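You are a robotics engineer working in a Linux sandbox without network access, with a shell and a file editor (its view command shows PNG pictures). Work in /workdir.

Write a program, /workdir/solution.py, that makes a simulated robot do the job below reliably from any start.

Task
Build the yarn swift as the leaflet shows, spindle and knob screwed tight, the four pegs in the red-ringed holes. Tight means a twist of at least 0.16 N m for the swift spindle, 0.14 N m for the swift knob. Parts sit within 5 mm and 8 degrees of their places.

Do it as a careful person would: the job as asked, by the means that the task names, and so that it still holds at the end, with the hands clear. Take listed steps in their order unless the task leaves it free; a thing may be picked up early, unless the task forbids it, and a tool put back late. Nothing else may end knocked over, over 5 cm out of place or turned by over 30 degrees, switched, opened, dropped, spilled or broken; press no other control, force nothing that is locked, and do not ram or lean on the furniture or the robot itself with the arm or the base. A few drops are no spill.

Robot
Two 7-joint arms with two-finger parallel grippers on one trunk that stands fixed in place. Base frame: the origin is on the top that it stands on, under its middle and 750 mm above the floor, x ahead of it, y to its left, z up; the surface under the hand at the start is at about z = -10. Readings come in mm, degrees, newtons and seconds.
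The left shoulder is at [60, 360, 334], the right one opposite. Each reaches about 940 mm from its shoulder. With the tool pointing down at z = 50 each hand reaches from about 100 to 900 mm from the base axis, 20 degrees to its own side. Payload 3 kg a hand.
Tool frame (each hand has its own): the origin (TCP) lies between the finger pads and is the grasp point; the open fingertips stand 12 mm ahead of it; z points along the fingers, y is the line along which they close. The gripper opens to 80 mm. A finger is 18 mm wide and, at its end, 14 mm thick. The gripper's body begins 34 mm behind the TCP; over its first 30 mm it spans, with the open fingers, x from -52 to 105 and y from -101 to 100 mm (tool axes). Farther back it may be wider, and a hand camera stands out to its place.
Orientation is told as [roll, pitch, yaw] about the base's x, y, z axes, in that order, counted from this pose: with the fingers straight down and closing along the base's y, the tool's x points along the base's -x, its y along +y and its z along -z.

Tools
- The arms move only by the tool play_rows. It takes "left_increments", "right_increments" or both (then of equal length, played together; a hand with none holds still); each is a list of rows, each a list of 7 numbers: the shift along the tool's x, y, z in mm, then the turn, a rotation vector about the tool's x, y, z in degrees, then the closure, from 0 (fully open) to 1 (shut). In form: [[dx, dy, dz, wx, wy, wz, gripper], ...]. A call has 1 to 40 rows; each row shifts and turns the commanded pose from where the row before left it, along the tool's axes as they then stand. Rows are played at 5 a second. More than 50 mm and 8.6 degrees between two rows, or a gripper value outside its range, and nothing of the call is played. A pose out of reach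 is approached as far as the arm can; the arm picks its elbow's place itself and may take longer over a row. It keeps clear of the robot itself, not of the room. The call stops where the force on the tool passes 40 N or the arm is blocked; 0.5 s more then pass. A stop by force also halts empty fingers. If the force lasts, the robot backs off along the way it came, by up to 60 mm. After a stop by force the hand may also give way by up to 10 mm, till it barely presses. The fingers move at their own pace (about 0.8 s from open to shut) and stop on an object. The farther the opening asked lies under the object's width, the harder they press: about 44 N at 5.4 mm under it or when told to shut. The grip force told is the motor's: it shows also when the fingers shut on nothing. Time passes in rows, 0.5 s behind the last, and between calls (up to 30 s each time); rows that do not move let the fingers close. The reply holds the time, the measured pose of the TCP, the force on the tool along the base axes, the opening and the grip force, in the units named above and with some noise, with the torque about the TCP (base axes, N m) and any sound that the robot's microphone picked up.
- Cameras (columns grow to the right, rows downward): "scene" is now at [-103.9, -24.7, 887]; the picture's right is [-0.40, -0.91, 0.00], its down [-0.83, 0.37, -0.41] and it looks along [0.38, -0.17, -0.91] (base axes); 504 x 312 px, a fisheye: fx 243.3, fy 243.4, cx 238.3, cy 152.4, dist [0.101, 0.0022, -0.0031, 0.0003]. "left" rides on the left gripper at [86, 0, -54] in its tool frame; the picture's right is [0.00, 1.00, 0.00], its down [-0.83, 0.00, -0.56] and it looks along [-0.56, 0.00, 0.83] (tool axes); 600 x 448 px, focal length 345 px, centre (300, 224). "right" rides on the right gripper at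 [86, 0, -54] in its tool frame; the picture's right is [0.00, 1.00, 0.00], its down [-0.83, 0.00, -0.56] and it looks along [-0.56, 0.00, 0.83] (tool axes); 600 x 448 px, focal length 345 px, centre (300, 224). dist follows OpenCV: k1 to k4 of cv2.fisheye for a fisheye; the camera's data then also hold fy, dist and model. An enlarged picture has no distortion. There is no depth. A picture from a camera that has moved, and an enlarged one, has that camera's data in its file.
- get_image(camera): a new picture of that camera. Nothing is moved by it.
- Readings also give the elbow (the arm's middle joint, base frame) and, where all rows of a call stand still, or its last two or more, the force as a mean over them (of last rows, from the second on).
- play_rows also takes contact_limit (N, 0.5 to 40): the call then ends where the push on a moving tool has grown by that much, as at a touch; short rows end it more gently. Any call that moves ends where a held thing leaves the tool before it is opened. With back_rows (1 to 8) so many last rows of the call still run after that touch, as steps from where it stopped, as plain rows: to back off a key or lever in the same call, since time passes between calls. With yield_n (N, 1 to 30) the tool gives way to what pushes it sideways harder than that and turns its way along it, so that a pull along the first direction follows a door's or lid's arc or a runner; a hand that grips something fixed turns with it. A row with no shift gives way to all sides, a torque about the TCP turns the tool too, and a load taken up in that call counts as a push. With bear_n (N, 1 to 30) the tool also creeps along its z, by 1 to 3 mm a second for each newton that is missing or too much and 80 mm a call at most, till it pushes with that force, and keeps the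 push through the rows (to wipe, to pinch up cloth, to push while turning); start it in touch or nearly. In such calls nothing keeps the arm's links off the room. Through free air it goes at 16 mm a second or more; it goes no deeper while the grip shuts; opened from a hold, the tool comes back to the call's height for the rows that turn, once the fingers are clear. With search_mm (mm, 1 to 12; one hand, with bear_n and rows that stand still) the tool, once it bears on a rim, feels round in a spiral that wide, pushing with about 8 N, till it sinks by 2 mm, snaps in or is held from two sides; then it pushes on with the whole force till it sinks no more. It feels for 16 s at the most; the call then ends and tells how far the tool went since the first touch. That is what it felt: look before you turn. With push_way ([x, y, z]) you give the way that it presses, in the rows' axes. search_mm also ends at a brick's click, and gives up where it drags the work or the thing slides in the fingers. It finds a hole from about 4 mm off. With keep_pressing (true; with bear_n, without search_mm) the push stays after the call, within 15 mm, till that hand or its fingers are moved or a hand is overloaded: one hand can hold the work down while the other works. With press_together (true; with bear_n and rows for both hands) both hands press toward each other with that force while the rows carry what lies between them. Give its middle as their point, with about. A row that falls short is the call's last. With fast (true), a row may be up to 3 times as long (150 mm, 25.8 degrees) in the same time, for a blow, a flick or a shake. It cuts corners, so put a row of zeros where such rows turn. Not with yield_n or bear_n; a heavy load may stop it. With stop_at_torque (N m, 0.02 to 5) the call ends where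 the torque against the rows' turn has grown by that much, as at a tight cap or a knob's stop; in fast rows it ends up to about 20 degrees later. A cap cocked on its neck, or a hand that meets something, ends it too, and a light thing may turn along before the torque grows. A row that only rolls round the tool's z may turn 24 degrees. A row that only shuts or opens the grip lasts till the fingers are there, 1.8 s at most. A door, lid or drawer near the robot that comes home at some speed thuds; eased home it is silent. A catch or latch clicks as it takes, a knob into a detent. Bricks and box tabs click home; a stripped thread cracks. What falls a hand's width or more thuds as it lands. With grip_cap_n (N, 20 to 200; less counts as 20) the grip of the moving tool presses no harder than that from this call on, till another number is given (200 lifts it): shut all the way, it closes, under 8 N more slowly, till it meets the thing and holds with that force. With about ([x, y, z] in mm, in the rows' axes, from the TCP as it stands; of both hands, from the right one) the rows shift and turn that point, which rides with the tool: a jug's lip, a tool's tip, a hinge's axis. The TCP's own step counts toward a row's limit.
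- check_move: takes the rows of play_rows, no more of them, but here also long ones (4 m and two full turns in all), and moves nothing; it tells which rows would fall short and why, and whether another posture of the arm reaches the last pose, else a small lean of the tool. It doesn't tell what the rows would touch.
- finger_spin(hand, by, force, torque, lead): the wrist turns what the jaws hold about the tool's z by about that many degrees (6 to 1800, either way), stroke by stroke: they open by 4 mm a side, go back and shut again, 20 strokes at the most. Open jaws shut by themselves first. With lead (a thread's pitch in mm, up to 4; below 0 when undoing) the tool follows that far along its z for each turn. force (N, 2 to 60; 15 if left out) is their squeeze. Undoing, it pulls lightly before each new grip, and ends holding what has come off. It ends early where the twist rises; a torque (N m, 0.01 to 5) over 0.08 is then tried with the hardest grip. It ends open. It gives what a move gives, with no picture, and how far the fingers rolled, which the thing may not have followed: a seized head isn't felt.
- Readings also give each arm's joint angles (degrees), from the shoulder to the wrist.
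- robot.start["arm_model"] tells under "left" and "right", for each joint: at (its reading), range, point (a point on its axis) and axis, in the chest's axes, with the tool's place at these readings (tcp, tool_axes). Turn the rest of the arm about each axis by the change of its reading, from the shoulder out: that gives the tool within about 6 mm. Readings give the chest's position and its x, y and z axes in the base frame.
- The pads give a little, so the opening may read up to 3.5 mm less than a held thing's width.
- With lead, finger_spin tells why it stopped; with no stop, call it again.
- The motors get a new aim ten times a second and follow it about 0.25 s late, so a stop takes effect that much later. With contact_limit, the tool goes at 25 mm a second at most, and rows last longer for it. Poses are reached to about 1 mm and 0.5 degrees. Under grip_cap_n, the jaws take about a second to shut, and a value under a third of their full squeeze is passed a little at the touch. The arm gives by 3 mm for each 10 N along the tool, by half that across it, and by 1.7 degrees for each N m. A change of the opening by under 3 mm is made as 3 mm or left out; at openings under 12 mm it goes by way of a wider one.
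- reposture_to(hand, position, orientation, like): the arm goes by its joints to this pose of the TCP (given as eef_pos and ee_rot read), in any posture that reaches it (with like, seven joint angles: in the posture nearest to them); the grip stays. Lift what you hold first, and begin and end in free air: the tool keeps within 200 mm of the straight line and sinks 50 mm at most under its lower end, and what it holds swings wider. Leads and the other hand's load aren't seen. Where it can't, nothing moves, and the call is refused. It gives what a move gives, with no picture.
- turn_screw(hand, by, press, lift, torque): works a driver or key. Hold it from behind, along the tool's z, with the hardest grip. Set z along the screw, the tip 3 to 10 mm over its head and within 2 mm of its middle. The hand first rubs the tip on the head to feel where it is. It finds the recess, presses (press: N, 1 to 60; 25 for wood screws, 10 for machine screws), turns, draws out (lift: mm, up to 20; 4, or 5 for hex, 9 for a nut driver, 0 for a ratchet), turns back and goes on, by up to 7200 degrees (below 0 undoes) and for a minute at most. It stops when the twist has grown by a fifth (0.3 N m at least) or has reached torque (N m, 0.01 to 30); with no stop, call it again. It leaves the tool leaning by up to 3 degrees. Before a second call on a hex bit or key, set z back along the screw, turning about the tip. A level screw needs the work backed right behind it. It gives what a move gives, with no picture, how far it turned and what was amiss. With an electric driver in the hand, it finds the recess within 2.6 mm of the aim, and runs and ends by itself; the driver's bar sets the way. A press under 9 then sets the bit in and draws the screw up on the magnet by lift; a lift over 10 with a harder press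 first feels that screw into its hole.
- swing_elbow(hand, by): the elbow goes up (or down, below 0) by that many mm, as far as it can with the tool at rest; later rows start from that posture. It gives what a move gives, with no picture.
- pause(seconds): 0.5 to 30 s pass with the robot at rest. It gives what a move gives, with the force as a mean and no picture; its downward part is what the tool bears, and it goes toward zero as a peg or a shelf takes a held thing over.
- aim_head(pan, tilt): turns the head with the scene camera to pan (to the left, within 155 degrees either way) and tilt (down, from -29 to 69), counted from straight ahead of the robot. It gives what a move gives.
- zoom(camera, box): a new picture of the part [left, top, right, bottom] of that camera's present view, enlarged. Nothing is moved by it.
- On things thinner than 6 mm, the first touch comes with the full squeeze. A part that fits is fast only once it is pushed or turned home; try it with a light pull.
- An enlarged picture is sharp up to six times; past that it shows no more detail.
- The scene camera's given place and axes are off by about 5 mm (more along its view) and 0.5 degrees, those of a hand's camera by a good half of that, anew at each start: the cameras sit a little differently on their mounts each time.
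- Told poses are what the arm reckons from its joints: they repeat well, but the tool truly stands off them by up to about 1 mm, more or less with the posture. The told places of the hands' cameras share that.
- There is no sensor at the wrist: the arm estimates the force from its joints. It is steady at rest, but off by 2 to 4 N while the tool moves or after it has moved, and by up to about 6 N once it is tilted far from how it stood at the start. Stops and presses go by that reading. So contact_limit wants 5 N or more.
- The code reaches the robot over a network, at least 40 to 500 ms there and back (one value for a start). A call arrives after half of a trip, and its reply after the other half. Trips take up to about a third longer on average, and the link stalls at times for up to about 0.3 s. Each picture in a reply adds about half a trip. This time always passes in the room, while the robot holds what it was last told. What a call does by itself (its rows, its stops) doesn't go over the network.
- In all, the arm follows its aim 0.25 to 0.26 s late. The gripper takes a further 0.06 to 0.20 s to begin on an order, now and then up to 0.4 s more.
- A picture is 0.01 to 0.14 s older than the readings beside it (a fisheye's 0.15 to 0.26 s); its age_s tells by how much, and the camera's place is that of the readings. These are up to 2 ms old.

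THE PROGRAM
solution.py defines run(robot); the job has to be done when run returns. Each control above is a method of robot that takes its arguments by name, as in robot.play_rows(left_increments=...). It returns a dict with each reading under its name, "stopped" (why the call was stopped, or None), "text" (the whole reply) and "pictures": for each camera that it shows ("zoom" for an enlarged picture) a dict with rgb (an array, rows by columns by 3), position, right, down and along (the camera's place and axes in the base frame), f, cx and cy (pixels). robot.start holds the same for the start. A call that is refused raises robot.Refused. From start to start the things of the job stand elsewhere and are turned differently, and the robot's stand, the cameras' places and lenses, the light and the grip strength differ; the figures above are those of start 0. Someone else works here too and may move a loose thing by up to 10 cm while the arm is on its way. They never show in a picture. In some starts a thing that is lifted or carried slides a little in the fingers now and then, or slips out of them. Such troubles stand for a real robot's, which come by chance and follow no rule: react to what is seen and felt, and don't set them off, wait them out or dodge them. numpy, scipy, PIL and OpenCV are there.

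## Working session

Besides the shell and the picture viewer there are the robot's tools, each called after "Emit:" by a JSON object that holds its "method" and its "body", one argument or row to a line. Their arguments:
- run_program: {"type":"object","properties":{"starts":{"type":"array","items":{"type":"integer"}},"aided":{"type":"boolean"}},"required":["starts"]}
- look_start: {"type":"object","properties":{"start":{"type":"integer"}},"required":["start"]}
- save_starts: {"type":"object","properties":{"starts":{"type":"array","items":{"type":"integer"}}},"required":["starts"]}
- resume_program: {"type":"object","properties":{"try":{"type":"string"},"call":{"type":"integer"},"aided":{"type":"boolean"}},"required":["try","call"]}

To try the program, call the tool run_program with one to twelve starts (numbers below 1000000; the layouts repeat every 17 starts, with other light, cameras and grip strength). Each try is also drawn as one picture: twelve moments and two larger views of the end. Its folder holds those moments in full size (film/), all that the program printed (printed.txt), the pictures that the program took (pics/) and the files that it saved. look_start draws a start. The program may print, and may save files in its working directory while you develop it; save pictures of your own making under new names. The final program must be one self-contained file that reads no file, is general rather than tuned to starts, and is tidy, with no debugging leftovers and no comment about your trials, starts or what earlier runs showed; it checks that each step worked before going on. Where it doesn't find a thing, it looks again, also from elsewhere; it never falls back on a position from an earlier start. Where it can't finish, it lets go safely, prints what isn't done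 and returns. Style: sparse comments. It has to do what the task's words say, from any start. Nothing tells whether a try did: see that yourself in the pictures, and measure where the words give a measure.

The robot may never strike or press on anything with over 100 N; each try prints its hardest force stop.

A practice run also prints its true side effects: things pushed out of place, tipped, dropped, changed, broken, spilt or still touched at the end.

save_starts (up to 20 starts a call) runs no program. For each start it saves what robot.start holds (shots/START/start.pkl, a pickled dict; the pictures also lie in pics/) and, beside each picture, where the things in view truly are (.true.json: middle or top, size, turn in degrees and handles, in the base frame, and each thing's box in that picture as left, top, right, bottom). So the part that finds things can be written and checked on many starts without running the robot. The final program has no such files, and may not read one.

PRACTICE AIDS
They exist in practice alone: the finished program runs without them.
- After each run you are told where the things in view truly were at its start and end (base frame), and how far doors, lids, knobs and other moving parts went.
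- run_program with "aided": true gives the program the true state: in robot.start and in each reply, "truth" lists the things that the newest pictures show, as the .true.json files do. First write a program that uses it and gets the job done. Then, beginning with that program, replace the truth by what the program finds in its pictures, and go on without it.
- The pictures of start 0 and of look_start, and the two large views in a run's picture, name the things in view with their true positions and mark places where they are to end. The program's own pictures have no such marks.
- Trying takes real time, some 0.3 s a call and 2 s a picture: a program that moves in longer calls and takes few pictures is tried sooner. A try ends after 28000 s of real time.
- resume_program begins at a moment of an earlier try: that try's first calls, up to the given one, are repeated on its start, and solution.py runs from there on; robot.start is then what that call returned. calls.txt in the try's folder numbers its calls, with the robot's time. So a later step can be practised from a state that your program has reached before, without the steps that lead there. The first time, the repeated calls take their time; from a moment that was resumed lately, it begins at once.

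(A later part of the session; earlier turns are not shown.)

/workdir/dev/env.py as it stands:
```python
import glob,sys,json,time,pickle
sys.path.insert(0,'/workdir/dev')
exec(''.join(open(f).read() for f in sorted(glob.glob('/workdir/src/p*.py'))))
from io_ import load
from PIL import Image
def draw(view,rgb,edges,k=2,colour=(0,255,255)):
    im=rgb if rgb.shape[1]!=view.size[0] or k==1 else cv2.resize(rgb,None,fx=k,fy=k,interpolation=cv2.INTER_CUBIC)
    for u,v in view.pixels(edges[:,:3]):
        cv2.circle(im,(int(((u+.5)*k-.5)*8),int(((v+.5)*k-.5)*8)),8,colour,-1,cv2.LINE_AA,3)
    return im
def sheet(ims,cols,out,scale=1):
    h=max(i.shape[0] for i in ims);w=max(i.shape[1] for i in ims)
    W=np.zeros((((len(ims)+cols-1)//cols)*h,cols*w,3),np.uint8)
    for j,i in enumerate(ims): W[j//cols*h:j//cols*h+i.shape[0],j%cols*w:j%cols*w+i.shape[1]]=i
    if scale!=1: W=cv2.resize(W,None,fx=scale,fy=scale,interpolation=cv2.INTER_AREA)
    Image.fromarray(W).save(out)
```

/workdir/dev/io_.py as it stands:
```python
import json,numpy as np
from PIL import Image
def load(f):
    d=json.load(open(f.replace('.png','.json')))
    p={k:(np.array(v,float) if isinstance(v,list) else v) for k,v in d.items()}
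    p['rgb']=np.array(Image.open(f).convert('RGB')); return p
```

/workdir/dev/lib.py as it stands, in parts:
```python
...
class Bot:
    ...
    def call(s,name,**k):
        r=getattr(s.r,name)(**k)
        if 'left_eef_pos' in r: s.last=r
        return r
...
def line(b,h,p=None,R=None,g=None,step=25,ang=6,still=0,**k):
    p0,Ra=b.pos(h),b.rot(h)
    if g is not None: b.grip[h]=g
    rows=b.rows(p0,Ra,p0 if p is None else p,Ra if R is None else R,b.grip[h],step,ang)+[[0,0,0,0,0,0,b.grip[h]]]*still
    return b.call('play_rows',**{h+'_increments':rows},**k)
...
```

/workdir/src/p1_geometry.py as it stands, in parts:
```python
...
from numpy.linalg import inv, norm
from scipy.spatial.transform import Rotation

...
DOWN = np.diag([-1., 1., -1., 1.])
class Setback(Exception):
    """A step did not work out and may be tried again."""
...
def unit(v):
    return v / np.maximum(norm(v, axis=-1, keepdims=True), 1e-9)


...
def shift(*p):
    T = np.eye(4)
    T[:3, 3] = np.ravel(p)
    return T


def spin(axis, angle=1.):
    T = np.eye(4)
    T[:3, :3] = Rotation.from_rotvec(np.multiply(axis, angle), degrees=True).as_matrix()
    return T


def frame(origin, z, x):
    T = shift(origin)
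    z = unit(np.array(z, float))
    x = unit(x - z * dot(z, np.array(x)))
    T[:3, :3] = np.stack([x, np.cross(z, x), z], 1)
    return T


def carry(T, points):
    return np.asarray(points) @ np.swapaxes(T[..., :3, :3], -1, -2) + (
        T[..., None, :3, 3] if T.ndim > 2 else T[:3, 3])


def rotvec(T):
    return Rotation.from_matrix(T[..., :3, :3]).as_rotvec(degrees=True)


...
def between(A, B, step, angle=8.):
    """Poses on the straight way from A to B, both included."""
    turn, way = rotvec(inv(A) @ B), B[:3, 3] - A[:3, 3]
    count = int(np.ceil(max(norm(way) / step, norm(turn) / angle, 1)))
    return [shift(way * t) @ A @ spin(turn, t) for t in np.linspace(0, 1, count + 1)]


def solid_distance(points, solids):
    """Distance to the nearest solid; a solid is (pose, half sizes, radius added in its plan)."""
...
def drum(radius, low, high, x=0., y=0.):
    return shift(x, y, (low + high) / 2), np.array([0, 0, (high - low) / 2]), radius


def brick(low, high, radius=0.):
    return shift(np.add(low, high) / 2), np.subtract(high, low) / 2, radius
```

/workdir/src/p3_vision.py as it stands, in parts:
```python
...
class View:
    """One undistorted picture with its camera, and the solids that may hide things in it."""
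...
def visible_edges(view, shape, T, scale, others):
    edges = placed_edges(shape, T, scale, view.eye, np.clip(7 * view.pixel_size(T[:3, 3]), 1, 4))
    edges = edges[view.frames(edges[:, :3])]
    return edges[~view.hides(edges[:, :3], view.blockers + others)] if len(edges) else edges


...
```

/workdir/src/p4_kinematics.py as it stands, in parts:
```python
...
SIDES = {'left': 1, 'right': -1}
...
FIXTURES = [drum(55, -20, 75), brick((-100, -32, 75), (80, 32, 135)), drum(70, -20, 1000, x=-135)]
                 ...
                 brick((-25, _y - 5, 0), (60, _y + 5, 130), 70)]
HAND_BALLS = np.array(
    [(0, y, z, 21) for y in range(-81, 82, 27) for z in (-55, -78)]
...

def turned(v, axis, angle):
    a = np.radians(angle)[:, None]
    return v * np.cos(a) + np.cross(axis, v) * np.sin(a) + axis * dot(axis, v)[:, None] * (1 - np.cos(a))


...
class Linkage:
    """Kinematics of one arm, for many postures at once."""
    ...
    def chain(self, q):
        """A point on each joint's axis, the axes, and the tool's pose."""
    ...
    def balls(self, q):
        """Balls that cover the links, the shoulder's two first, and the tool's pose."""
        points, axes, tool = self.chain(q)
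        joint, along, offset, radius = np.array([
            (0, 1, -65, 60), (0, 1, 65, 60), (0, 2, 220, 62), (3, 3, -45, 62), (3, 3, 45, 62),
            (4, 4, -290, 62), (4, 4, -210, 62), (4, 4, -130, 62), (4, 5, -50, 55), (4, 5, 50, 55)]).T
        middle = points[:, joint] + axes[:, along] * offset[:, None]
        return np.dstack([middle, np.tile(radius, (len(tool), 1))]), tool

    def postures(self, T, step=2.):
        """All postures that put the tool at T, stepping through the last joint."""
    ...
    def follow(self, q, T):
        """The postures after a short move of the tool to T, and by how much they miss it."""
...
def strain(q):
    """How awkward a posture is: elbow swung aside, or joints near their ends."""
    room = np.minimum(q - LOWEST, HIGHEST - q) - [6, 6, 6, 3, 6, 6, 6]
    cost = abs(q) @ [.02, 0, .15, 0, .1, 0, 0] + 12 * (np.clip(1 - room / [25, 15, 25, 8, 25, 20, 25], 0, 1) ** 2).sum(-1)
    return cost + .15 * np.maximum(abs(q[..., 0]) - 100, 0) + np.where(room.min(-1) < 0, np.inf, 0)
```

```bash
cd /workdir; cat > /tmp/t2.py <<'E'
exec(open('/workdir/dev/env.py').read())
s=389/380; z0=-8.3
D='runs/008_start12/pics/'
def lying(c,yaw,kind): 
    sh=SHAPES[kind]; return shift(c[0],c[1],z0+sh.radius*s)@spin(Z,yaw)@spin(Y,90)@shift(0,0,-sh.length*s/2)
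cases=[('003','spindle',lying((464,-186),93+180,'spindle')),('007','washer',shift(360,-97,z0+24*s)),('009','peg',shift(184,-184,z0+5*s)),('012','peg',shift(184,-184,z0+5*s)),('014','peg',shift(184,-184,z0+5*s)),('016','foot',shift(311,92,z0)),('018','foot',shift(311,92,z0)),('022','knob',shift(539,61,z0)),('025','dark arm',shift(322,238,z0)@spin(Z,-6)),('027','dark arm',shift(322,238,z0)@spin(Z,-6)),('029','pale arm',shift(544,365,z0)@spin(Z,4)),('034','pale arm',shift(544,365,z0)@spin(Z,4))]
ims=[]
for n,k,T in cases:
    pic=load(D+n+'_zoom.png'); v=View(pic); t=time.time()
    oth=[(T@drum(38,-5,16)[0],)+drum(38,-5,16)[1:]] if k=='peg' else []
    T2,sc=fit([v],SHAPES[k],T,s,[5,5,3,0,0,2],reach=5,others=oth)
    print(n,k,(T2[:3,3]-T[:3,3]).round(2),round(sc,2),round(time.time()-t,2))
    ims.append(draw(v,pic['rgb'],visible_edges(v,SHAPES[k],T2,s,oth)))
sheet(ims[:6],3,'/tmp/m1.png',.55); sheet(ims[6:],3,'/tmp/m2.png',.55)
E
python3 /tmp/t2.py
```

```text
003 spindle [ 1.64  1.94 -1.63] 0.64 0.03
007 washer [-2.31  2.31  6.01] 0.49 0.02
009 peg [-2.56 -2.    2.5 ] 0.62 0.02
012 peg [-3.41 -1.78  1.78] 0.7 0.03
014 peg [-2.48 -2.26  2.04] 0.64 0.02
016 foot [-2.67  1.61 -2.97] 0.36 0.02
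018 foot [-2.39 15.75 -8.44] 0.35 0.03
022 knob [-0.93 -0.42 -2.02] 0.51 0.02
025 dark arm [-2.05  1.55 -1.34] 0.88 0.01
027 dark arm [-0.81  0.87 -2.93] 0.73 0.03
029 pale arm [-2.08  0.64 -1.21] 0.91 0.02
034 pale arm [-1.29  0.98 -1.75] 0.85 0.03
```

View /tmp/m1.png

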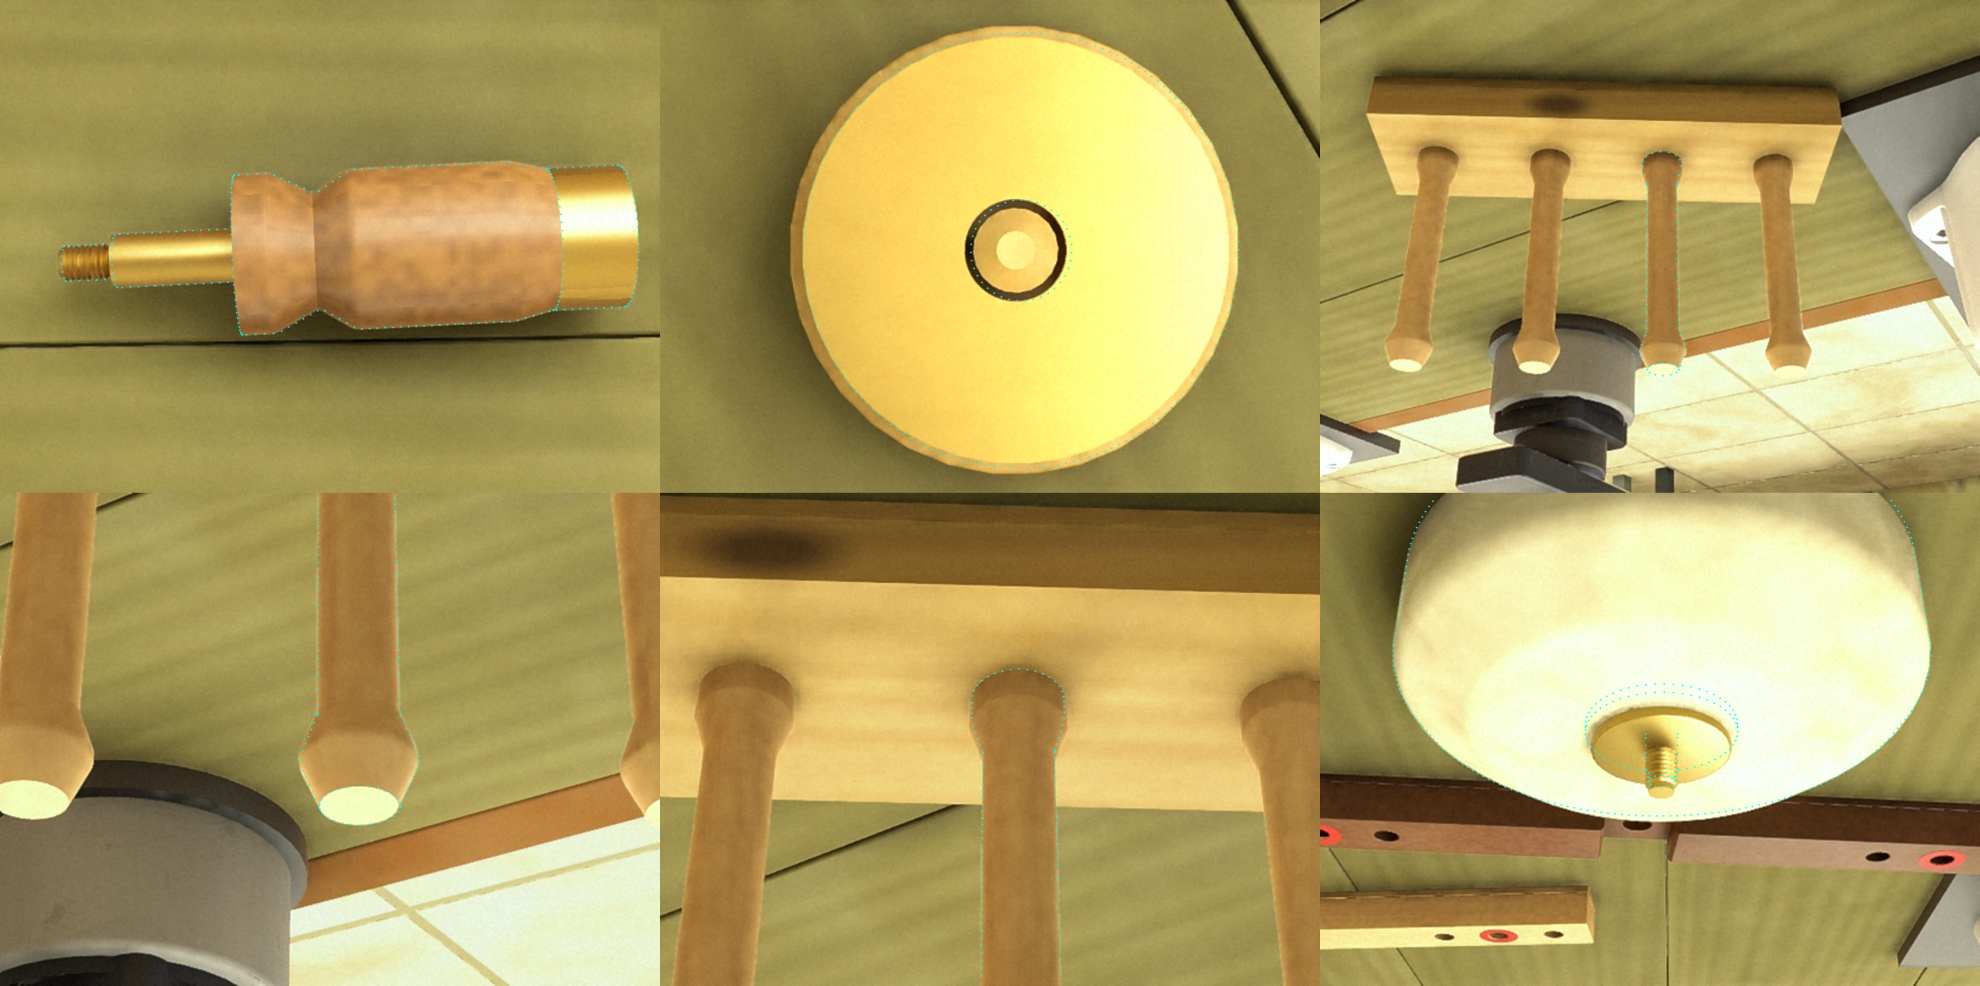

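```bash
cd /workdir/src && python3 - <<'E'
s=open('p1_geometry.py').read()
s=s.replace("from scipy.spatial.transform import Rotation","from scipy.sparse.csgraph import dijkstra\nfrom scipy.spatial.transform import Rotation")
open('p1_geometry.py','w').write(s)
s=open('p4_kinematics.py').read()
a=s.index("HAND_BALLS = np.array("); b=s.index("def turned(")
s=s[:a]+'''# A ball is a middle, a radius and the room wanted round it.
HAND_BALLS = np.array(
    [(0, y, z, 21, 25) for y in range(-81, 82, 27) for z in (-55, -78)]
    + [(-34, 0, -66, 21, 25), (48, 0, -66, 22, 25), (87, 0, -58, 27, 25)]
    + [(0, y, -125, 30, 25) for y in (-55, 55)] + [(0, 0, z, 48, 30) for z in (-130, -175, -225)], float)


def finger_balls(gap):
    return np.array([(0, side * (gap / 2 + out), z, r, 10) for side in (-1, 1)
                     for out, z, r in ((7, 4, 8.5), (9, -10, 10.5), (13, -25, 13))])


def finger_solids(gap):
    return [brick((-x, side * (gap / 2 + out) - out, low), (x, side * (gap / 2 + out) + out, high))
            for side in (-1, 1) for x, out, low, high in ((9.5, 7.7, -6, 12.7), (10, 10, -18, -6), (11, 14, -45, -18))]


def place_balls(T, balls):
    middles = carry(T, balls[:, :3])
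    return np.concatenate([middles, np.broadcast_to(balls[:, 3:], middles.shape[:-1] + (2,))], -1)


def place_solids(T, solids, scale=1.):
    return [(T @ shift(P[:3, 3] * (scale - 1)) @ P, half * scale, r * scale) for P, half, r in solids]


def ball_distance(balls, others):
    """Room between each ball's middle and the nearest of the other balls."""
    return (norm(balls[..., :, None, :3] - others[..., None, :, :3], axis=-1) - others[..., None, :, 3]).min(-1)


'''+s[b:]
s=s.replace("return np.dstack([middle, np.tile(radius, (len(tool), 1))]), tool","return np.dstack([middle, radius + 0 * middle[..., 0], 40 + 0 * middle[..., 0]]), tool")
open('p4_kinematics.py','w').write(s)
E
cat > p5_arm.py <<'E'

# ---------------------------------------------------------------- one arm

class Thing:
    def __init__(self, kind, pose, scale):
        self.kind, self.shape, self.pose, self.scale = kind, SHAPES[kind], pose, scale

    @property
    def spot(self):
        return self.pose[:3, 3]

    def at(self, *point):
        return carry(self.pose, np.multiply(point, self.scale))

    def solids(self):
        return place_solids(self.pose, self.shape.solids, self.scale)

    def balls(self):
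        """Balls that cover it, in its own frame."""
        if isinstance(self.shape, Bar):
            balls = [(x, 0, 11, 19) for x in np.linspace(-178, 178, 15)]
        else:
            radius, length = self.shape.radius, self.shape.length
            balls = [(0, 0, z, radius) for z in np.linspace(min(radius, length) / 2, length - min(radius, length) / 2, 6)]
        return np.column_stack([np.multiply(balls, self.scale), np.full(len(balls), 25)])


class Arm:
    def __init__(self, cell, name):
        self.cell, self.name, self.side = cell, name, SIDES[name]
        self.linkage = Linkage(self.side)
        self.closure = float(np.clip(1 - self.gap / 80, 0, 1))
        self.load, self.hold = None, None
        picture = cell.robot.start['pictures'][name]
        self.lens = {key: picture[key] for key in ('f', 'cx', 'cy')}
        self.size = np.array(picture['rgb'].shape[1::-1])
        self.mount = inv(self.tool) @ frame(picture['position'], picture['along'], np.array(picture['right']))
        self.mount_error = np.eye(4)
        self.rest = np.array([-50, -25, 0, 125, 0, 80, 0.]) * self.linkage.sense * [1, 1, 1, 1, 1, 1, 0] - 45 * (np.arange(7) == 6)

    def reading(self, key):
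        return np.array(self.cell.readings[f'{self.name}_{key}'], float)

    @property
    def other(self):
        return next(arm for arm in self.cell.arms if arm is not self)

    @property
    def joints(self):
        return self.reading('joint angles')

    @property
    def gap(self):
        return float(self.reading('finger_gap'))

    @property
    def tool(self):
        turn = Rotation.from_euler('xyz', self.reading('ee_rot'), degrees=True)
        return shift(self.reading('eef_pos')) @ spin(turn.as_rotvec(degrees=True)) @ DOWN

    def tool_balls(self):
        load = [place_balls(self.hold, self.load.balls())] if self.load else []
        return np.vstack([HAND_BALLS, finger_balls(self.gap), *load])

    def body(self, q=None):
        links, tool = self.linkage.balls(self.joints if q is None else q)
        return np.vstack([links[0], place_balls(tool[0], self.tool_balls())])

    # planning

    def crowding(self, q, carried, solids, other, floor):
        """For each posture and ball: 0 with all the room it wants, 1 at a touch."""
        links, tool = self.linkage.balls(q)
        balls = np.hstack([links[:, 2:], place_balls(tool, carried)])
        room = np.minimum(solid_distance(balls[..., :3], solids), ball_distance(balls, other) - 10)
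        first, last = links.shape[1] - 2, links.shape[1] - 2 + len(HAND_BALLS)
        room[:, first:] = np.minimum(room[:, first:], ball_distance(balls[:, first:], links[:, :3]))
        room[:, :last] = np.minimum(room[:, :last], balls[:, :last, 2] - self.cell.table)
        return np.maximum(1 - (np.minimum(room, balls[..., 2] - floor) - balls[..., 3]) / balls[..., 4], 0)

    def reach(self, path, gap, solids, limit=np.inf, other=None):
        """The cost of running the tool through the poses of `path`, and the posture to begin in."""
        carried = np.vstack([HAND_BALLS, finger_balls(gap)])
        poses = [path[-1]] + [T for a, b in zip(path[::-1], path[-2::-1]) for T in between(a, b, 40, 20)[1:]]
        balls = place_balls(np.array(poses), carried)
        if (solid_distance(balls[..., :3], solids) - balls[..., 3] < .1 * balls[..., 4]).any():
            return np.inf, None
        q = self.linkage.postures(path[-1])
        q = q[np.argsort(strain(q))]
        q = q[np.unique(np.round(q[:, [0, 2]] / 25), axis=0, return_index=True)[1]] if len(q) else q
        q = q[np.argsort(strain(q))][:8]
        q = q[strain(q) < limit]
        if not len(q):
            return np.inf, None
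        track, cost = [q], strain(q)
        for T in poses[1:]:
            q, miss = self.linkage.follow(q, T)
            swing = abs(q - track[-1]).max(1)
            cost = np.maximum(cost, strain(q) + np.where((miss < .5) & (swing < 30), 0, np.inf))
            track.append(q)
        other = self.other.body(self.other.rest) if other is None else other
        crowding = self.crowding(np.vstack(track), carried, solids, other, -np.inf).reshape(len(track), len(q), -1).max(0)
        cost = cost + 10 * (crowding ** 2).sum(1) + np.where(crowding.max(1) < .9, 0, np.inf)
        return cost.min(), q[cost.argmin()]

    def route(self, goal, floor, avoid):
        """Postures that lead to `goal` through free air."""
        carried, solids, other = self.tool_balls(), self.cell.solids(), self.other.body()
        nodes = [self.joints, goal]
        for q in nodes[:2]:
            T = self.linkage.chain(q)[2][0]
            for height in (40, 80, 120, 160, 200, 240):
                q = self.linkage.follow(np.atleast_2d(q), shift(0, 0, height) @ T)[0][0]
                nodes.append(q)
        for q1, (q2, q4), share in itertools.product(range(-90, 91, 30), ((-30, 135), (5, 100)), (0, .5, 1)):
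            nodes.append([q1, q2, 0, q4, 0, 180 - q2 - q4, goal[6] + share * (self.joints[6] - goal[6])])
        nodes = np.array(nodes)
        nodes = nodes[(np.arange(len(nodes)) < 2) | np.isfinite(strain(nodes))]
        allowed = np.maximum(self.crowding(nodes[:2], carried, solids, other, floor).max(0) + .05, .3)
        length = norm((nodes[:, None] - nodes) * [1, 1, 1, 1, .6, .6, .3], axis=-1) + 15
        checked = set()
        while True:
            before = dijkstra(length, indices=0, return_predecessors=True)[1]
            if before[1] < 0:
                raise Setback(f'no free way for the {self.name} arm')
            way = [1]
            while way[0]:
                way.insert(0, before[way[0]])
            legs = set(zip(way, way[1:])) - checked
            if not legs:
                return nodes[way]
            for i, j in legs:
                track = np.linspace(nodes[i], nodes[j], 2 + int(abs(nodes[i] - nodes[j]).max() / 3))
                refused = any(abs(track - q).max(1).min() < 4 for q in avoid)
                if refused or (self.crowding(track, carried, solids, other, floor) > allowed).any():
                    length[i, j] = np.inf
                checked.add((i, j))

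    # moving

    def travel(self, goal):
        """Goes to a posture, above all that stands on the table."""
        avoid = []
        while len(avoid) < 3:
            way = self.route(goal, self.cell.floor, avoid)
            try:
                for a, b in zip(way, way[1:]):
                    steps = np.linspace(a, b, 2 + int(abs(a - b)[:6].max() / 45))
                    for last, q in zip(steps, steps[1:]):
                        T = self.linkage.chain(q)[2][0]
                        angles = Rotation.from_matrix((T @ DOWN)[:3, :3]).as_euler('xyz', degrees=True)
                        reply = self.cell.call('reposture_to', hand=self.name, position=T[:3, 3].tolist(),
                                               orientation=angles.tolist(), like=q.tolist())
                        if reply['stopped']:
                            raise Setback(f'the {self.name} arm was stopped: {reply["stopped"]}')
                return
            except self.cell.robot.Refused:
                avoid.append((last + q) / 2)
        raise Setback(f'the {self.name} arm found no way')

    def park(self):
        if abs(self.joints - self.rest).max() > 6:
            self.travel(self.rest)

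    def play(self, rows, **options):
        """Plays rows of shift and turn at the present closure; tells why they stopped, if they did."""
        rows = [[*map(float, row), self.closure] for row in rows]
        for first in range(0, len(rows), 40):
            reply = self.cell.call('play_rows', **{f'{self.name}_increments': rows[first:first + 40]}, **options)
            if reply['stopped']:
                return reply['stopped']
        return None

    def move(self, goal, step=30., **options):
        """Moves the tool in a straight line."""
        poses = between(self.tool, goal, step, 7)
        steps = [inv(a) @ b for a, b in zip(poses, poses[1:])]
        return self.play([[*T[:3, 3], *rotvec(T)] for T in steps] + [[0] * 6], **options)

    def go(self, goal, touch=10., exact=False):
        """Moves through air that should be free, and makes sure of arriving."""
        for attempt in range(4):
            miss = inv(self.tool) @ goal
            if norm(miss[:3, 3]) < (.25 if exact else 1.5) and norm(rotvec(miss)) < (.2 if exact else 1):
                return
            start = self.tool
            if self.move(goal, **({'contact_limit': touch} if touch else {})):
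                self.move(shift(unit(start[:3, 3] - goal[:3, 3]) * 15) @ self.tool)
                raise Setback(f'the {self.name} hand met something')
        if norm(miss[:3, 3]) > 2:
            raise Setback(f'the {self.name} hand fell short')

    def rise(self, height):
        self.move(shift(0, 0, height) @ self.tool)

    def open(self, gap):
        self.closure = float(np.clip(1 - gap / 80, 0, 1))
        self.play([[0] * 6] * 2)

    def shut(self, cap=200.):
        self.closure = 1.
        self.play([[0] * 6] * 3, grip_cap_n=cap)

    # looking

    def look(self, points=None, margin=15.):
        """A picture from the hand's camera, enlarged on the given points."""
        tool = self.tool
        box = np.array([[0, 0], self.size])
        if points is not None:
            p = carry(inv(tool @ self.mount), np.atleast_2d(points))
            depth = np.maximum(p[:, 2:], 30)
            uv = [self.lens['cx'], self.lens['cy']] + self.lens['f'] * (p[:, :2] + margin * np.array([[[-1]], [[1]]])) / depth
            low, high = np.clip(uv.min((0, 1)), 0, self.size), np.clip(uv.max((0, 1)), 0, self.size)
            half = self.size / 2 * max(((high - low) / self.size).max(), .22)
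            middle = np.clip((low + high) / 2, half, self.size - half)
            box = np.array([middle - half, middle + half])
        picture = self.cell.call('zoom', camera=self.name, box=np.round(box).astype(int).ravel().tolist())['pictures']['zoom']
        links = np.vstack([self.body()[:5], self.other.body()])
        return View(picture, tool @ self.mount_error @ inv(tool),
                    FIXTURES + place_solids(tool, finger_solids(self.gap)) + ball_solids(links))


def ball_solids(balls):
    return [drum(r, z - .8 * r, z + .8 * r, x, y) for x, y, z, r, _ in balls]

E
cat > /tmp/t3.py <<'E'
exec(open('/workdir/dev/env.py').read())
for side in (1,-1):
    L=Linkage(side)
    for q in ([-50,-25,0,125,0,80,-45],[50,-25,0,125,0,80,-45],[0,-30,0,135,0,75,-45],[0,5,0,100,0,75,-45]):
        P,A,T=L.chain(np.array(q,float)); print(side,q,T[0,:3,3].round(),P[0,3].round(),T[0,:3,0].round(2))
E
python3 /tmp/t3.py
```

```text
1 [-50, -25, 0, 125, 0, 80, -45] [331. 683. 463.] [ 22. 315. 655.] [-1.   -0.09  0.  ]
1 [50, -25, 0, 125, 0, 80, -45] [331.  37. 463.] [ 22. 405. 655.] [0.09 1.   0.  ]
1 [0, -30, 0, 135, 0, 75, -45] [454. 360. 422.] [-27. 360. 649.] [-0.71  0.71  0.  ]
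1 [0, 5, 0, 100, 0, 75, -45] [650. 360. 415.] [170. 360. 642.] [-0.71  0.71  0.  ]
-1 [-50, -25, 0, 125, 0, 80, -45] [ 331. -683.  463.] [  22. -315.  655.] [-1.    0.09  0.  ]
-1 [50, -25, 0, 125, 0, 80, -45] [331. -37. 463.] [  22. -405.  655.] [ 0.09 -1.    0.  ]
-1 [0, -30, 0, 135, 0, 75, -45] [ 454. -360.  422.] [ -27. -360.  649.] [-0.71 -0.71  0.  ]
-1 [0, 5, 0, 100, 0, 75, -45] [ 650. -360.  415.] [ 170. -360.  642.] [-0.71 -0.71  0.  ]
```

```bash
cd /workdir/src && python3 - <<'E'
s=open('p5_arm.py').read()
a=s.index("        self.rest = "); b=s.index("\n",a)
s=s[:a]+"        self.rest = np.array([-45., -40, 0, 140, 0, 80, -10])"+s[b:]
open('p5_arm.py','w').write(s)
E
cat > p6_cell.py <<'E'

# ---------------------------------------------------------------- the robot and what it knows

class Cell:
    def __init__(self, robot):
        self.robot, self.readings = robot, robot.start
        self.things, self.table, self.scale, self.floor = [], -5., 1., 300.
        self.arms = [Arm(self, name) for name in SIDES]

    def call(self, name, **arguments):
        reply = getattr(self.robot, name)(**arguments)
        if 'left_eef_pos' in reply:
            self.readings = reply
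        return reply

    def solids(self, skip=()):
        skip = [*skip] + [arm.load for arm in self.arms]
        return FIXTURES + [solid for thing in self.things if thing not in skip for solid in thing.solids()]

E
cat > /workdir/dev/aid.py <<'E'
def true_things(truth):
    """Poses from the practice truth."""
    out=[]; s=None
    for t in truth:
        if 'arm' in t['name'] and t['tilt']<3: s=t['size'][0]/380
    if s is None:
        s=[t['size'][0]/170 for t in truth if 'foot' in t['name']][0]
    for t in truth:
        n=t['name']; c=np.array(t['centre'],float)
        kind={'limestone swift foot':'foot','brass washer':'washer','dark swift arm':'dark arm','pale swift arm':'pale arm','skein peg':'peg','swift spindle':'spindle','swift knob':'knob','leaflet':'leaflet'}.get(n)
        if kind is None: continue
        sh=SHAPES[kind]
        if kind=='leaflet':
            k=t['size'][0]/406
            out.append(Thing(kind,shift(c[0],c[1],t['foot_top_z'][0])@spin(Z,t['yaw'])@shift(0,-t['size'][1]/2,0),k)); continue
        L=22 if 'arm' in kind else sh.length
        if t['tilt']>60 and 'arm' not in kind: T=shift(c)@spin(Z,t['yaw']+180)@spin(Y,90)@shift(0,0,-L*s/2)
        else: T=shift(c)@spin(Z,t['yaw'])@shift(0,0,-L*s/2)
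        out.append(Thing(kind,T,s))
    return out,s
def layout(i):
    T={}
    for j in [i%17]+[k for k in (17,28,34,45,51,62) if k%17==i%17]:
        for f in sorted(glob.glob(f'/workdir/shots/{j}/pics/*.true.json')):
            for t in json.load(open(f))['things']:
                if not any(u['name']==t['name'] and norm(np.subtract(u['centre'],t['centre']))<10 for u in T.values()): T[len(T)]=t
    return list(T.values())
E
cat > /workdir/solution.py <<'E'
exec(open('/workdir/dev/env.py').read()); exec(open('/workdir/dev/aid.py').read())
def run(robot):
    c=Cell(robot); L,R=c.arms; data=[]
    call=c.call
    def spy(name,**k):
        r=call(name,**k)
        if name=='zoom':
            a=[a for a in c.arms if a.name==k['camera']]
            data.append(dict(pic=r['pictures']['zoom'],cam=k['camera'],box=k['box'],tool=a[0].tool if a else None,gap=a[0].gap if a else None,tag=spy.tag,q={a.name:a.joints for a in c.arms}))
        return r
    c.call=spy; spy.tag='scene'
    for a in c.arms:
        if a.tool[2,3]<340: a.rise(340-a.tool[2,3])
    for a in (R,L) if abs(R.tool[1,3])>abs(L.tool[1,3]) else (L,R): a.park()
    print([a.tool[:3,3] for a in c.arms],c.readings['time'])
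    c.call('aim_head',pan=0,tilt=68)
    r=c.call('get_image',camera='scene'); truth=r['truth']; full=r['pictures']['scene']
    for u in (70,182,294):
        for v in (90,165): c.call('zoom',camera='scene',box=[u,v,u+140,v+87])
    c.things,s=true_things(truth); c.scale=s; c.table=[t['foot_top_z'][0] for t in truth if 'foot' in t['name']][0]; c.floor=c.table+60
    first=lambda k:[t for t in c.things if t.kind==k][0]
    for a in (R,L):
        spy.tag='fingers'
        for g in (60,40,15,0,30):
            a.open(g); a.look(carry(a.tool,[(9,-g/2-16,-12),(9,g/2+16,-12),(-9,0,14)]),2)
        for kind,mid,half in (('foot',35,100),('washer',-8,42),('knob',18,28),('peg',65,65),('spindle',62,72),('dark arm',11,210),('pale arm',11,210)):
            if a is L and kind not in('foot','dark arm','pale arm') or a is R and 'arm' in kind: continue
            th=first(kind); P=th.at(0,0,mid); spy.tag=kind; n=0
            for view,yaw in [(10,0),(10,180),(35,90),(35,270),(62,30),(62,150),(62,210),(62,330),(75,100),(75,280)]:
                best=None
                for dy in (0,20,-20):
                  for d in (260,330):
                    cam=shift(P)@spin(Z,yaw+dy)@DOWN@spin(Y,-view)@shift(0,0,-d-(80 if 'arm' in kind else 0))@spin(Z,90)
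                    T=cam@inv(a.mount)
                    cost,q=a.reach([T],30,c.solids())
                    if cost<45 and T[2,3]>c.table+85 and (best is None or cost<best[0]): best=cost,q
                if best is None: continue
                try: a.travel(best[1])
                except Setback as e: print(kind,view,yaw,e); continue
                a.play([[0]*6]*2); a.look(P,half); n+=1
                if kind=='foot': a.look(th.at(0,0,58),32)
            print(a.name,kind,n,c.readings['time'])
        a.park()
    pickle.dump(dict(data=data,truth=truth,full=full,mount={a.name:a.mount for a in c.arms}),open('data.pkl','wb'))
E
cd /workdir; cat > /tmp/t3.py <<'E'
exec(open('/workdir/dev/env.py').read())
class Rb: start=pickle.load(open('/workdir/shots/12/start.pkl','rb'))
c=Cell(Rb); L,R=c.arms
print(L.mount.round(3)); print(L.body(L.rest)[:,:4].round()[[0,3,4,8,10,23,25,26]])
for a in c.arms:
    t=time.time(); print(a.route(a.rest,300,[]).round(),time.time()-t)
T=shift(400,0,100)@DOWN
t=time.time();print(R.reach([shift(0,0,200)@T,T],30,c.solids()),time.time()-t)
for view in (10,62):
    cam=shift(400,0,0)@DOWN@spin(Y,-view)@shift(0,0,-260)@spin(Z,90); print((cam@inv(L.mount)).round(2))
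    cam=shift(400,0,0)@DOWN@spin(Y,-view)@shift(0,0,-260)@spin(Z,-90); print((cam@inv(L.mount)).round(2))
E
python3 /tmp/t3.py
```

```text
[[ 0.00e+00 -8.28e-01 -5.61e-01  8.60e+01]
 [ 1.00e+00 -0.00e+00  1.00e-03 -1.00e-01]
 [-1.00e-03 -5.61e-01  8.28e-01 -5.56e+01]
 [ 0.00e+00  0.00e+00  0.00e+00  1.00e+00]]
[[106. 314. 334.  60.]
 [ -7. 229. 629.  62.]
 [-71. 293. 629.  62.]
 [274. 503. 644.  55.]
 [347. 534. 492.  21.]
 [254. 667. 515.  21.]
 [262. 573. 503.  22.]
 [230. 551. 495.  27.]]
[[  9. -14.   5. 138.   2.  56.  14.]
 [-45. -40.   0. 140.   0.  80. -10.]] 0.01700901985168457
[[  7.   3.   5. 125.  -0.  52.  12.]
 [-45. -40.   0. 140.   0.  80. -10.]] 0.015476226806640625
(np.float64(1.0895390632352677), array([ 45.60465941,  -6.81650246,   1.01187074, 131.48078964,
         0.1460114 ,  55.33474668,  46.52633047])) 0.011920690536499023
[[-9.1000e-01  0.0000e+00 -4.1000e-01  4.1057e+02]
 [ 0.0000e+00  1.0000e+00 -0.0000e+00  3.0000e-02]
 [ 4.1000e-01 -0.0000e+00 -9.1000e-01  1.7013e+02]
 [ 0.0000e+00  0.0000e+00  0.0000e+00  1.0000e+00]]
[[ 7.2000e-01  0.0000e+00  7.0000e-01  3.3188e+02]
 [-0.0000e+00 -1.0000e+00  0.0000e+00 -3.0000e-02]
 [ 7.0000e-01 -0.0000e+00 -7.2000e-01  1.5625e+02]
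 [ 0.0000e+00  0.0000e+00  0.0000e+00  1.0000e+00]]
[[-8.8000e-01  0.0000e+00  4.7000e-01  2.7245e+02]
 [ 0.0000e+00  1.0000e+00 -0.0000e+00  3.0000e-02]
 [-4.7000e-01 -0.0000e+00 -8.8000e-01  1.1307e+02]
 [ 0.0000e+00  0.0000e+00  0.0000e+00  1.0000e+00]]
[[-1.1000e-01  0.0000e+00  9.9000e-01  2.3493e+02]
 [-0.0000e+00 -1.0000e+00  0.0000e+00 -3.0000e-02]
 [ 9.9000e-01 -0.0000e+00  1.1000e-01  4.2520e+01]
 [ 0.0000e+00  0.0000e+00  0.0000e+00  1.0000e+00]]
```

Emit:
{"method": "run_program", "body": {
  "starts": [12,3],
  "aided": true
}}

```text
start 12: the program ran to its end; ended at 513 s after 367 calls; force stops 2, the hardest at 61 N; side effects: none; picture: runs/018_start12/film.png
truly, at the start (base frame, mm): limestone swift foot middle [311.0, 92.0, 28.0], turned -90.0 degrees; brass washer middle [360.0, -97.0, 18.0], turned -81.0 degrees; dark swift arm middle [322.0, 238.0, 3.0], turned -6.0 degrees; pale swift arm middle [544.0, 365.0, 3.0], turned 4.0 degrees; skein peg middle [239.0, -98.0, 56.0], turned -122.0 degrees; skein peg middle [211.0, -141.0, 56.0], turned -122.0 degrees; skein peg middle [184.0, -184.0, 56.0], turned -122.0 degrees; skein peg middle [156.0, -228.0, 56.0], turned -122.0 degrees; swift spindle middle [464.0, -186.0, 10.0], turned 93.0 degrees; swift knob middle [539.0, 61.0, 10.0], turned -107.0 degrees; leaflet middle [740.0, -190.0, 118.0], turned -91.0 degrees; washer block middle [360.0, -97.0, 8.0], turned -81.0 degrees
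truly, at the end (base frame, mm): limestone swift foot middle [311.0, 92.0, 28.0], turned -90.0 degrees; brass washer middle [360.0, -97.0, 18.0], turned -81.0 degrees; dark swift arm middle [322.0, 238.0, 3.0], turned -6.0 degrees; pale swift arm middle [544.0, 365.0, 3.0], turned 4.0 degrees; skein peg middle [239.0, -98.0, 56.0], turned -122.0 degrees; skein peg middle [211.0, -141.0, 56.0], turned -122.0 degrees; skein peg middle [184.0, -184.0, 56.0], turned -122.0 degrees; skein peg middle [156.0, -228.0, 56.0], turned -122.0 degrees; swift spindle middle [548.0, -156.0, 10.0], turned -179.0 degrees; swift knob middle [539.0, 61.0, 10.0], turned -107.0 degrees
[array([300.9, 600.6, 436.7]), array([ 300.9, -600.4,  436.4])] 9.0
foot 62 30 the right arm found no way
right foot 8 83.2
right washer 10 144.8
knob 62 150 the right arm was stopped: stopped (right hand): the force on the tool passed its limit at 61 N (the readings are from after the stop); the commanded pose is now the measured one
right knob 8 206.4
right peg 9 248.2
right spindle 10 312.8
left foot 10 386.1
dark arm 62 30 the left arm found no way
left dark arm 8 444.3
pale arm 62 150 the left arm was stopped: stopped (left hand): the arm was blocked (hand on something outside); the commanded pose is now the measured one
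pale arm 62 210 the left arm was stopped: stopped (left hand): the force on the tool passed its limit at 61 N (the readings are from after the stop); the commanded pose is now the measured one
left pale arm 8 507.7

start 3: the program ran to its end; ended at 515 s after 354 calls; force stops 0; side effects: none; picture: runs/018_start3/film.png
truly, at the start (base frame, mm): limestone swift foot middle [357.0, 127.0, 28.0], turned 87.0 degrees; brass washer middle [272.0, -65.0, 20.0], turned -77.0 degrees; dark swift arm middle [319.0, 285.0, 6.0], turned -174.0 degrees; pale swift arm middle [368.0, 454.0, 6.0], turned 175.0 degrees; skein peg middle [90.0, -72.0, 54.0], turned -57.0 degrees; skein peg middle [116.0, -111.0, 54.0], turned -57.0 degrees; skein peg middle [141.0, -150.0, 54.0], turned -57.0 degrees; skein peg middle [167.0, -189.0, 54.0], turned -57.0 degrees; swift spindle middle [382.0, -141.0, 12.0], turned -79.0 degrees; swift knob middle [281.0, -147.0, 12.0], turned 67.0 degrees; leaflet middle [671.0, -177.0, 122.0], turned -104.0 degrees
truly, at the end (base frame, mm): limestone swift foot middle [357.0, 127.0, 28.0], turned 87.0 degrees; brass washer middle [272.0, -65.0, 20.0], turned -77.0 degrees; dark swift arm middle [319.0, 285.0, 6.0], turned -174.0 degrees; pale swift arm middle [368.0, 454.0, 6.0], turned 175.0 degrees; skein peg middle [90.0, -72.0, 54.0], turned -57.0 degrees; skein peg middle [116.0, -111.0, 54.0], turned -57.0 degrees; skein peg middle [141.0, -150.0, 54.0], turned -57.0 degrees; skein peg middle [167.0, -189.0, 54.0], turned -57.0 degrees; swift spindle middle [382.0, -141.0, 12.0], turned -79.0 degrees; swift knob middle [281.0, -147.0, 12.0], turned 67.0 degrees
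[array([301.3, 601. , 436.8]), array([ 301.9, -600.7,  436.6])] 10.2
right foot 9 85.2
washer 62 30 the right arm found no way
right washer 9 151.9
right knob 9 208.1
peg 62 30 no free way for the right arm
peg 75 280 no free way for the right arm
right peg 5 234.1
right spindle 10 302.6
left foot 10 392.8
left dark arm 9 455.3
left pale arm 9 509.2
```

```bash
cd /workdir/runs/018_start12; grep -n -i "stop\|block" calls.txt | cut -c1-420 | head; sed -n 1,8p calls.txt | cut -c1-300; python3 - <<'E'
import pickle,numpy as np
d=pickle.load(open('data.pkl','rb'))
for t in d['truth']: print(t['name'],t['centre'],t['size'],t['yaw'])
E
```

```text
1 1.2 s play_rows
2 2.6 s play_rows
3 4.3 s reposture_to
4 5.8 s reposture_to
5 7.4 s reposture_to
6 9.0 s reposture_to
7 10.4 s aim_head
8 10.4 s get_image
limestone swift foot [311.0, 92.0, 28.0] [174.0, 174.0, 71.0] -90.0
brass washer [360.0, -97.0, 18.0] [57.0, 57.0, 4.0] -81.0
dark swift arm [322.0, 238.0, 3.0] [389.0, 31.0, 23.0] -6.0
pale swift arm [544.0, 365.0, 3.0] [389.0, 31.0, 23.0] 4.0
skein peg [239.0, -98.0, 56.0] [19.0, 19.0, 119.0] -122.0
skein peg [211.0, -141.0, 56.0] [19.0, 19.0, 119.0] -122.0
skein peg [184.0, -184.0, 56.0] [19.0, 19.0, 119.0] -122.0
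skein peg [156.0, -228.0, 56.0] [19.0, 19.0, 119.0] -122.0
swift spindle [464.0, -186.0, 10.0] [37.0, 37.0, 128.0] 93.0
swift knob [539.0, 61.0, 10.0] [33.0, 33.0, 37.0] -107.0
```

View /workdir/runs/018_start12/film.png

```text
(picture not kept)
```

```bash
cd /workdir; cat > /tmp/t4.py <<'E'
exec(open('/workdir/dev/env.py').read()); exec(open('/workdir/dev/aid.py').read())
d=pickle.load(open('runs/018_start12/data.pkl','rb'))
things,s=true_things(d['truth']); m=d['mount']
for k,mid,view,yaw,ex in (('knob',18,62,150,0),('pale arm',11,62,150,80),('pale arm',11,62,210,80)):
    P=[t for t in things if t.kind==k][0].at(0,0,mid)
    cam=shift(P)@spin(Z,yaw)@DOWN@spin(Y,-view)@shift(0,0,-260-ex)@spin(Z,90); T=cam@inv(m['left'])
    B=place_balls(T,HAND_BALLS); print(k,yaw,T[:3,3].round(),'max x',(B[:,0]+B[:,3]).max().round())
ims=[]
for i,e in enumerate(d['data']):
    if e['tag'] in('spindle','scene'):
        ims.append(cv2.putText(cv2.resize(e['pic']['rgb'],(400,280)),f"{i} {e['tag']}",(5,20),0,.6,(0,255,255),2))
    if e['tag']=='scene': print(e['box'],{k:np.round(v,3) for k,v in e['pic'].items() if k!='rgb'})
sheet(ims,4,'/tmp/m1.png')
E
python3 /tmp/t4.py
```

```text
knob 150 [649.  -3. 123.] max x 788.0
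pale arm 150 [716. 266. 154.] max x 855.0
pale arm 210 [716. 464. 154.] max x 855.0
[70, 90, 210, 177] {'position': array([-101.7,    0. ,  884.7]), 'right': array([ 0.001, -1.   ,  0.   ]), 'down': array([-0.927, -0.001, -0.375]), 'along': array([ 0.375,  0.   , -0.927]), 'f': np.float64(744.7), 'cx': np.float64(590.9), 'cy': np.float64(318.8), 'age_s': np.float64(0.202)}
[70, 165, 210, 252] {'position': array([-101.7,    0. ,  884.7]), 'right': array([ 0.001, -1.   ,  0.   ]), 'down': array([-0.927, -0.001, -0.375]), 'along': array([ 0.375,  0.   , -0.927]), 'f': np.float64(719.6), 'cx': np.float64(587.7), 'cy': np.float64(59.1), 'age_s': np.float64(0.192)}
[182, 90, 322, 177] {'position': array([-101.7,    0. ,  884.7]), 'right': array([ 0.001, -1.   ,  0.   ]), 'down': array([-0.927, -0.001, -0.375]), 'along': array([ 0.375,  0.   , -0.927]), 'f': np.float64(843.3), 'cx': np.float64(200.6), 'cy': np.float64(320.9), 'age_s': np.float64(0.183)}
[182, 165, 322, 252] {'position': array([-101.7,    0. ,  884.7]), 'right': array([ 0.001, -1.   ,  0.   ]), 'down': array([-0.927, -0.001, -0.375]), 'along': array([ 0.375,  0.   , -0.927]), 'f': np.float64(822.4), 'cx': np.float64(200.4), 'cy': np.float64(50.1), 'age_s': np.float64(0.206)}
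[294, 90, 434, 177] {'position': array([-101.7,    0. ,  884.7]), 'right': array([ 0.001, -1.   ,  0.   ]), 'down': array([-0.927, -0.001, -0.375]), 'along': array([ 0.375,  0.   , -0.927]), 'f': np.float64(684.5), 'cx': np.float64(-159.1), 'cy': np.float64(316.6), 'age_s': np.float64(0.186)}
[294, 165, 434, 252] {'position': array([-101.7,    0. ,  884.7]), 'right': array([ 0.001, -1.   ,  0.   ]), 'down': array([-0.927, -0.001, -0.375]), 'along': array([ 0.375,  0.   , -0.927]), 'f': np.float64(657.3), 'cx': np.float64(-152.5), 'cy': np.float64(67.5), 'age_s': np.float64(0.177)}
```

View /tmp/m1.png

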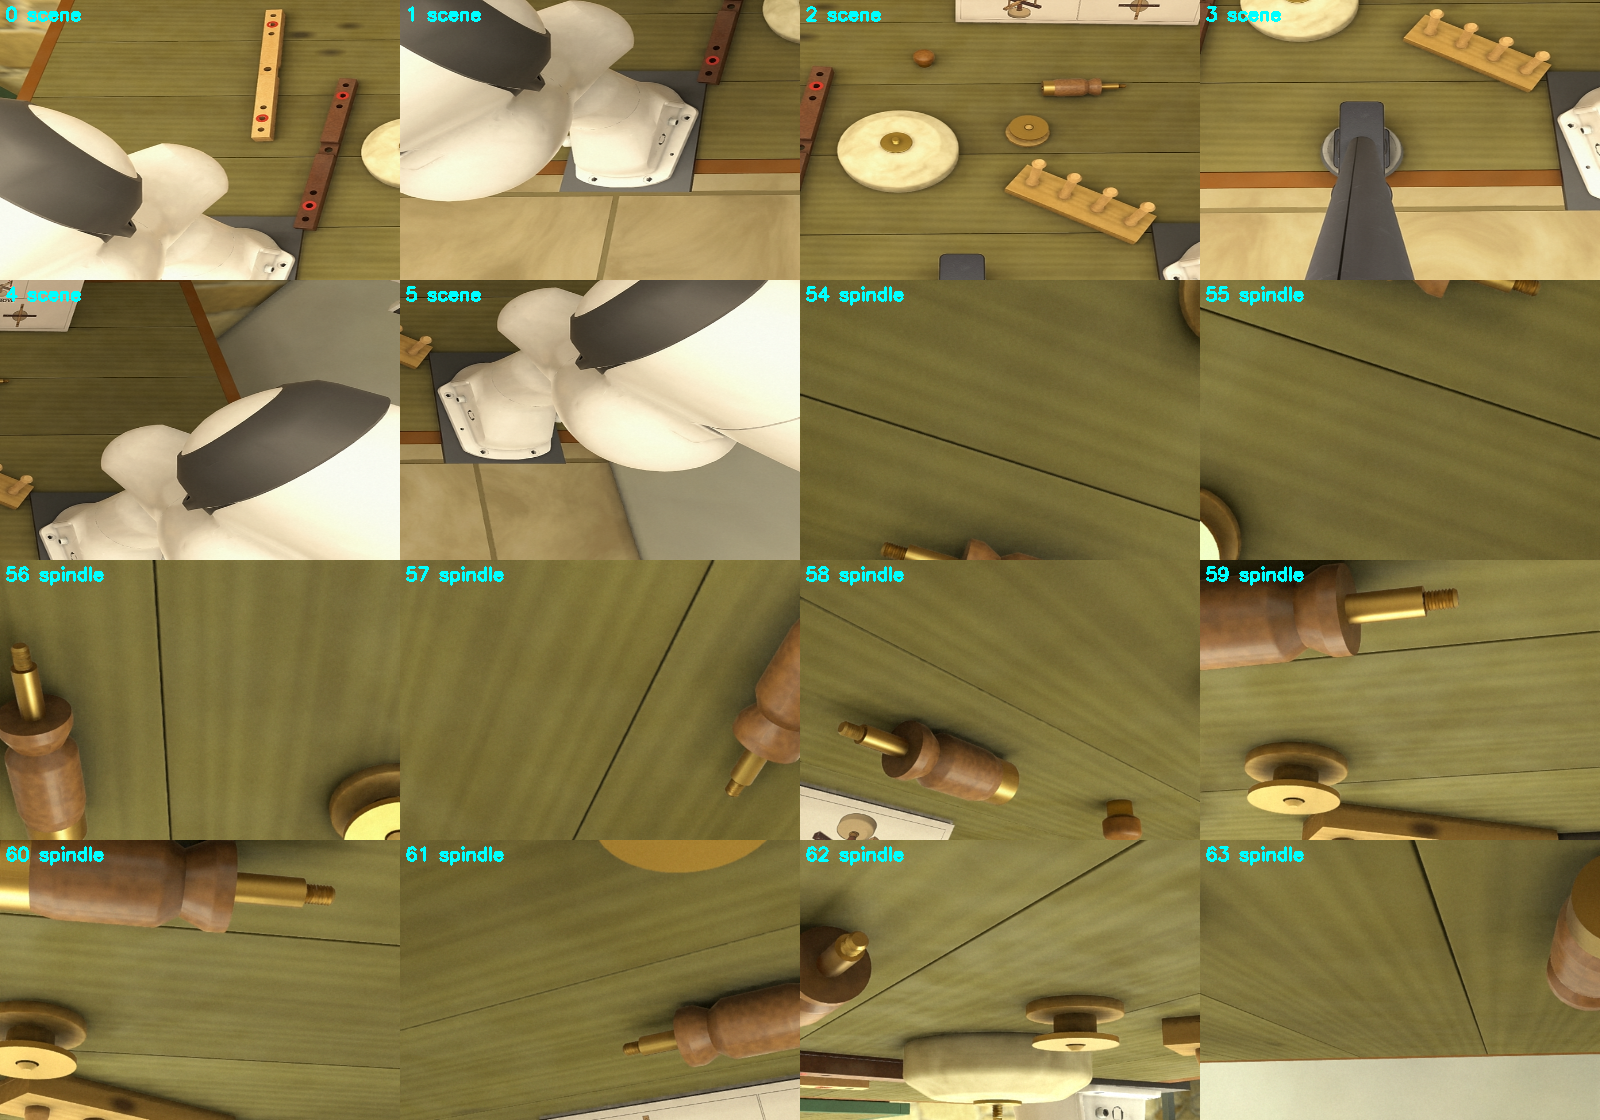

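```bash
cd /workdir; cat > /tmp/t4.py <<'E'
exec(open('/workdir/dev/env.py').read()); exec(open('/workdir/dev/aid.py').read())
d=pickle.load(open('runs/018_start3/data.pkl','rb'))
ims=[]
for tag,n in (('foot',4),('washer',2),('knob',2),('peg',1)):
    E=[(i,e) for i,e in enumerate(d['data']) if e['tag']==tag][-n:]
    for i,e in E: ims.append(cv2.putText(e['pic']['rgb'].copy(),f"{i} {tag}",(5,20),0,.6,(0,255,255),2))
E=[(i,e) for i,e in enumerate(d['data']) if e['tag']=='fingers'][1:4]
for i,e in E: ims.append(cv2.putText(e['pic']['rgb'].copy(),f"{i} {e['gap']}",(5,20),0,.6,(0,255,255),2))
sheet(ims,3,'/tmp/m1.png',.95)
E
python3 /tmp/t4.py
```

```text
(no output)
```

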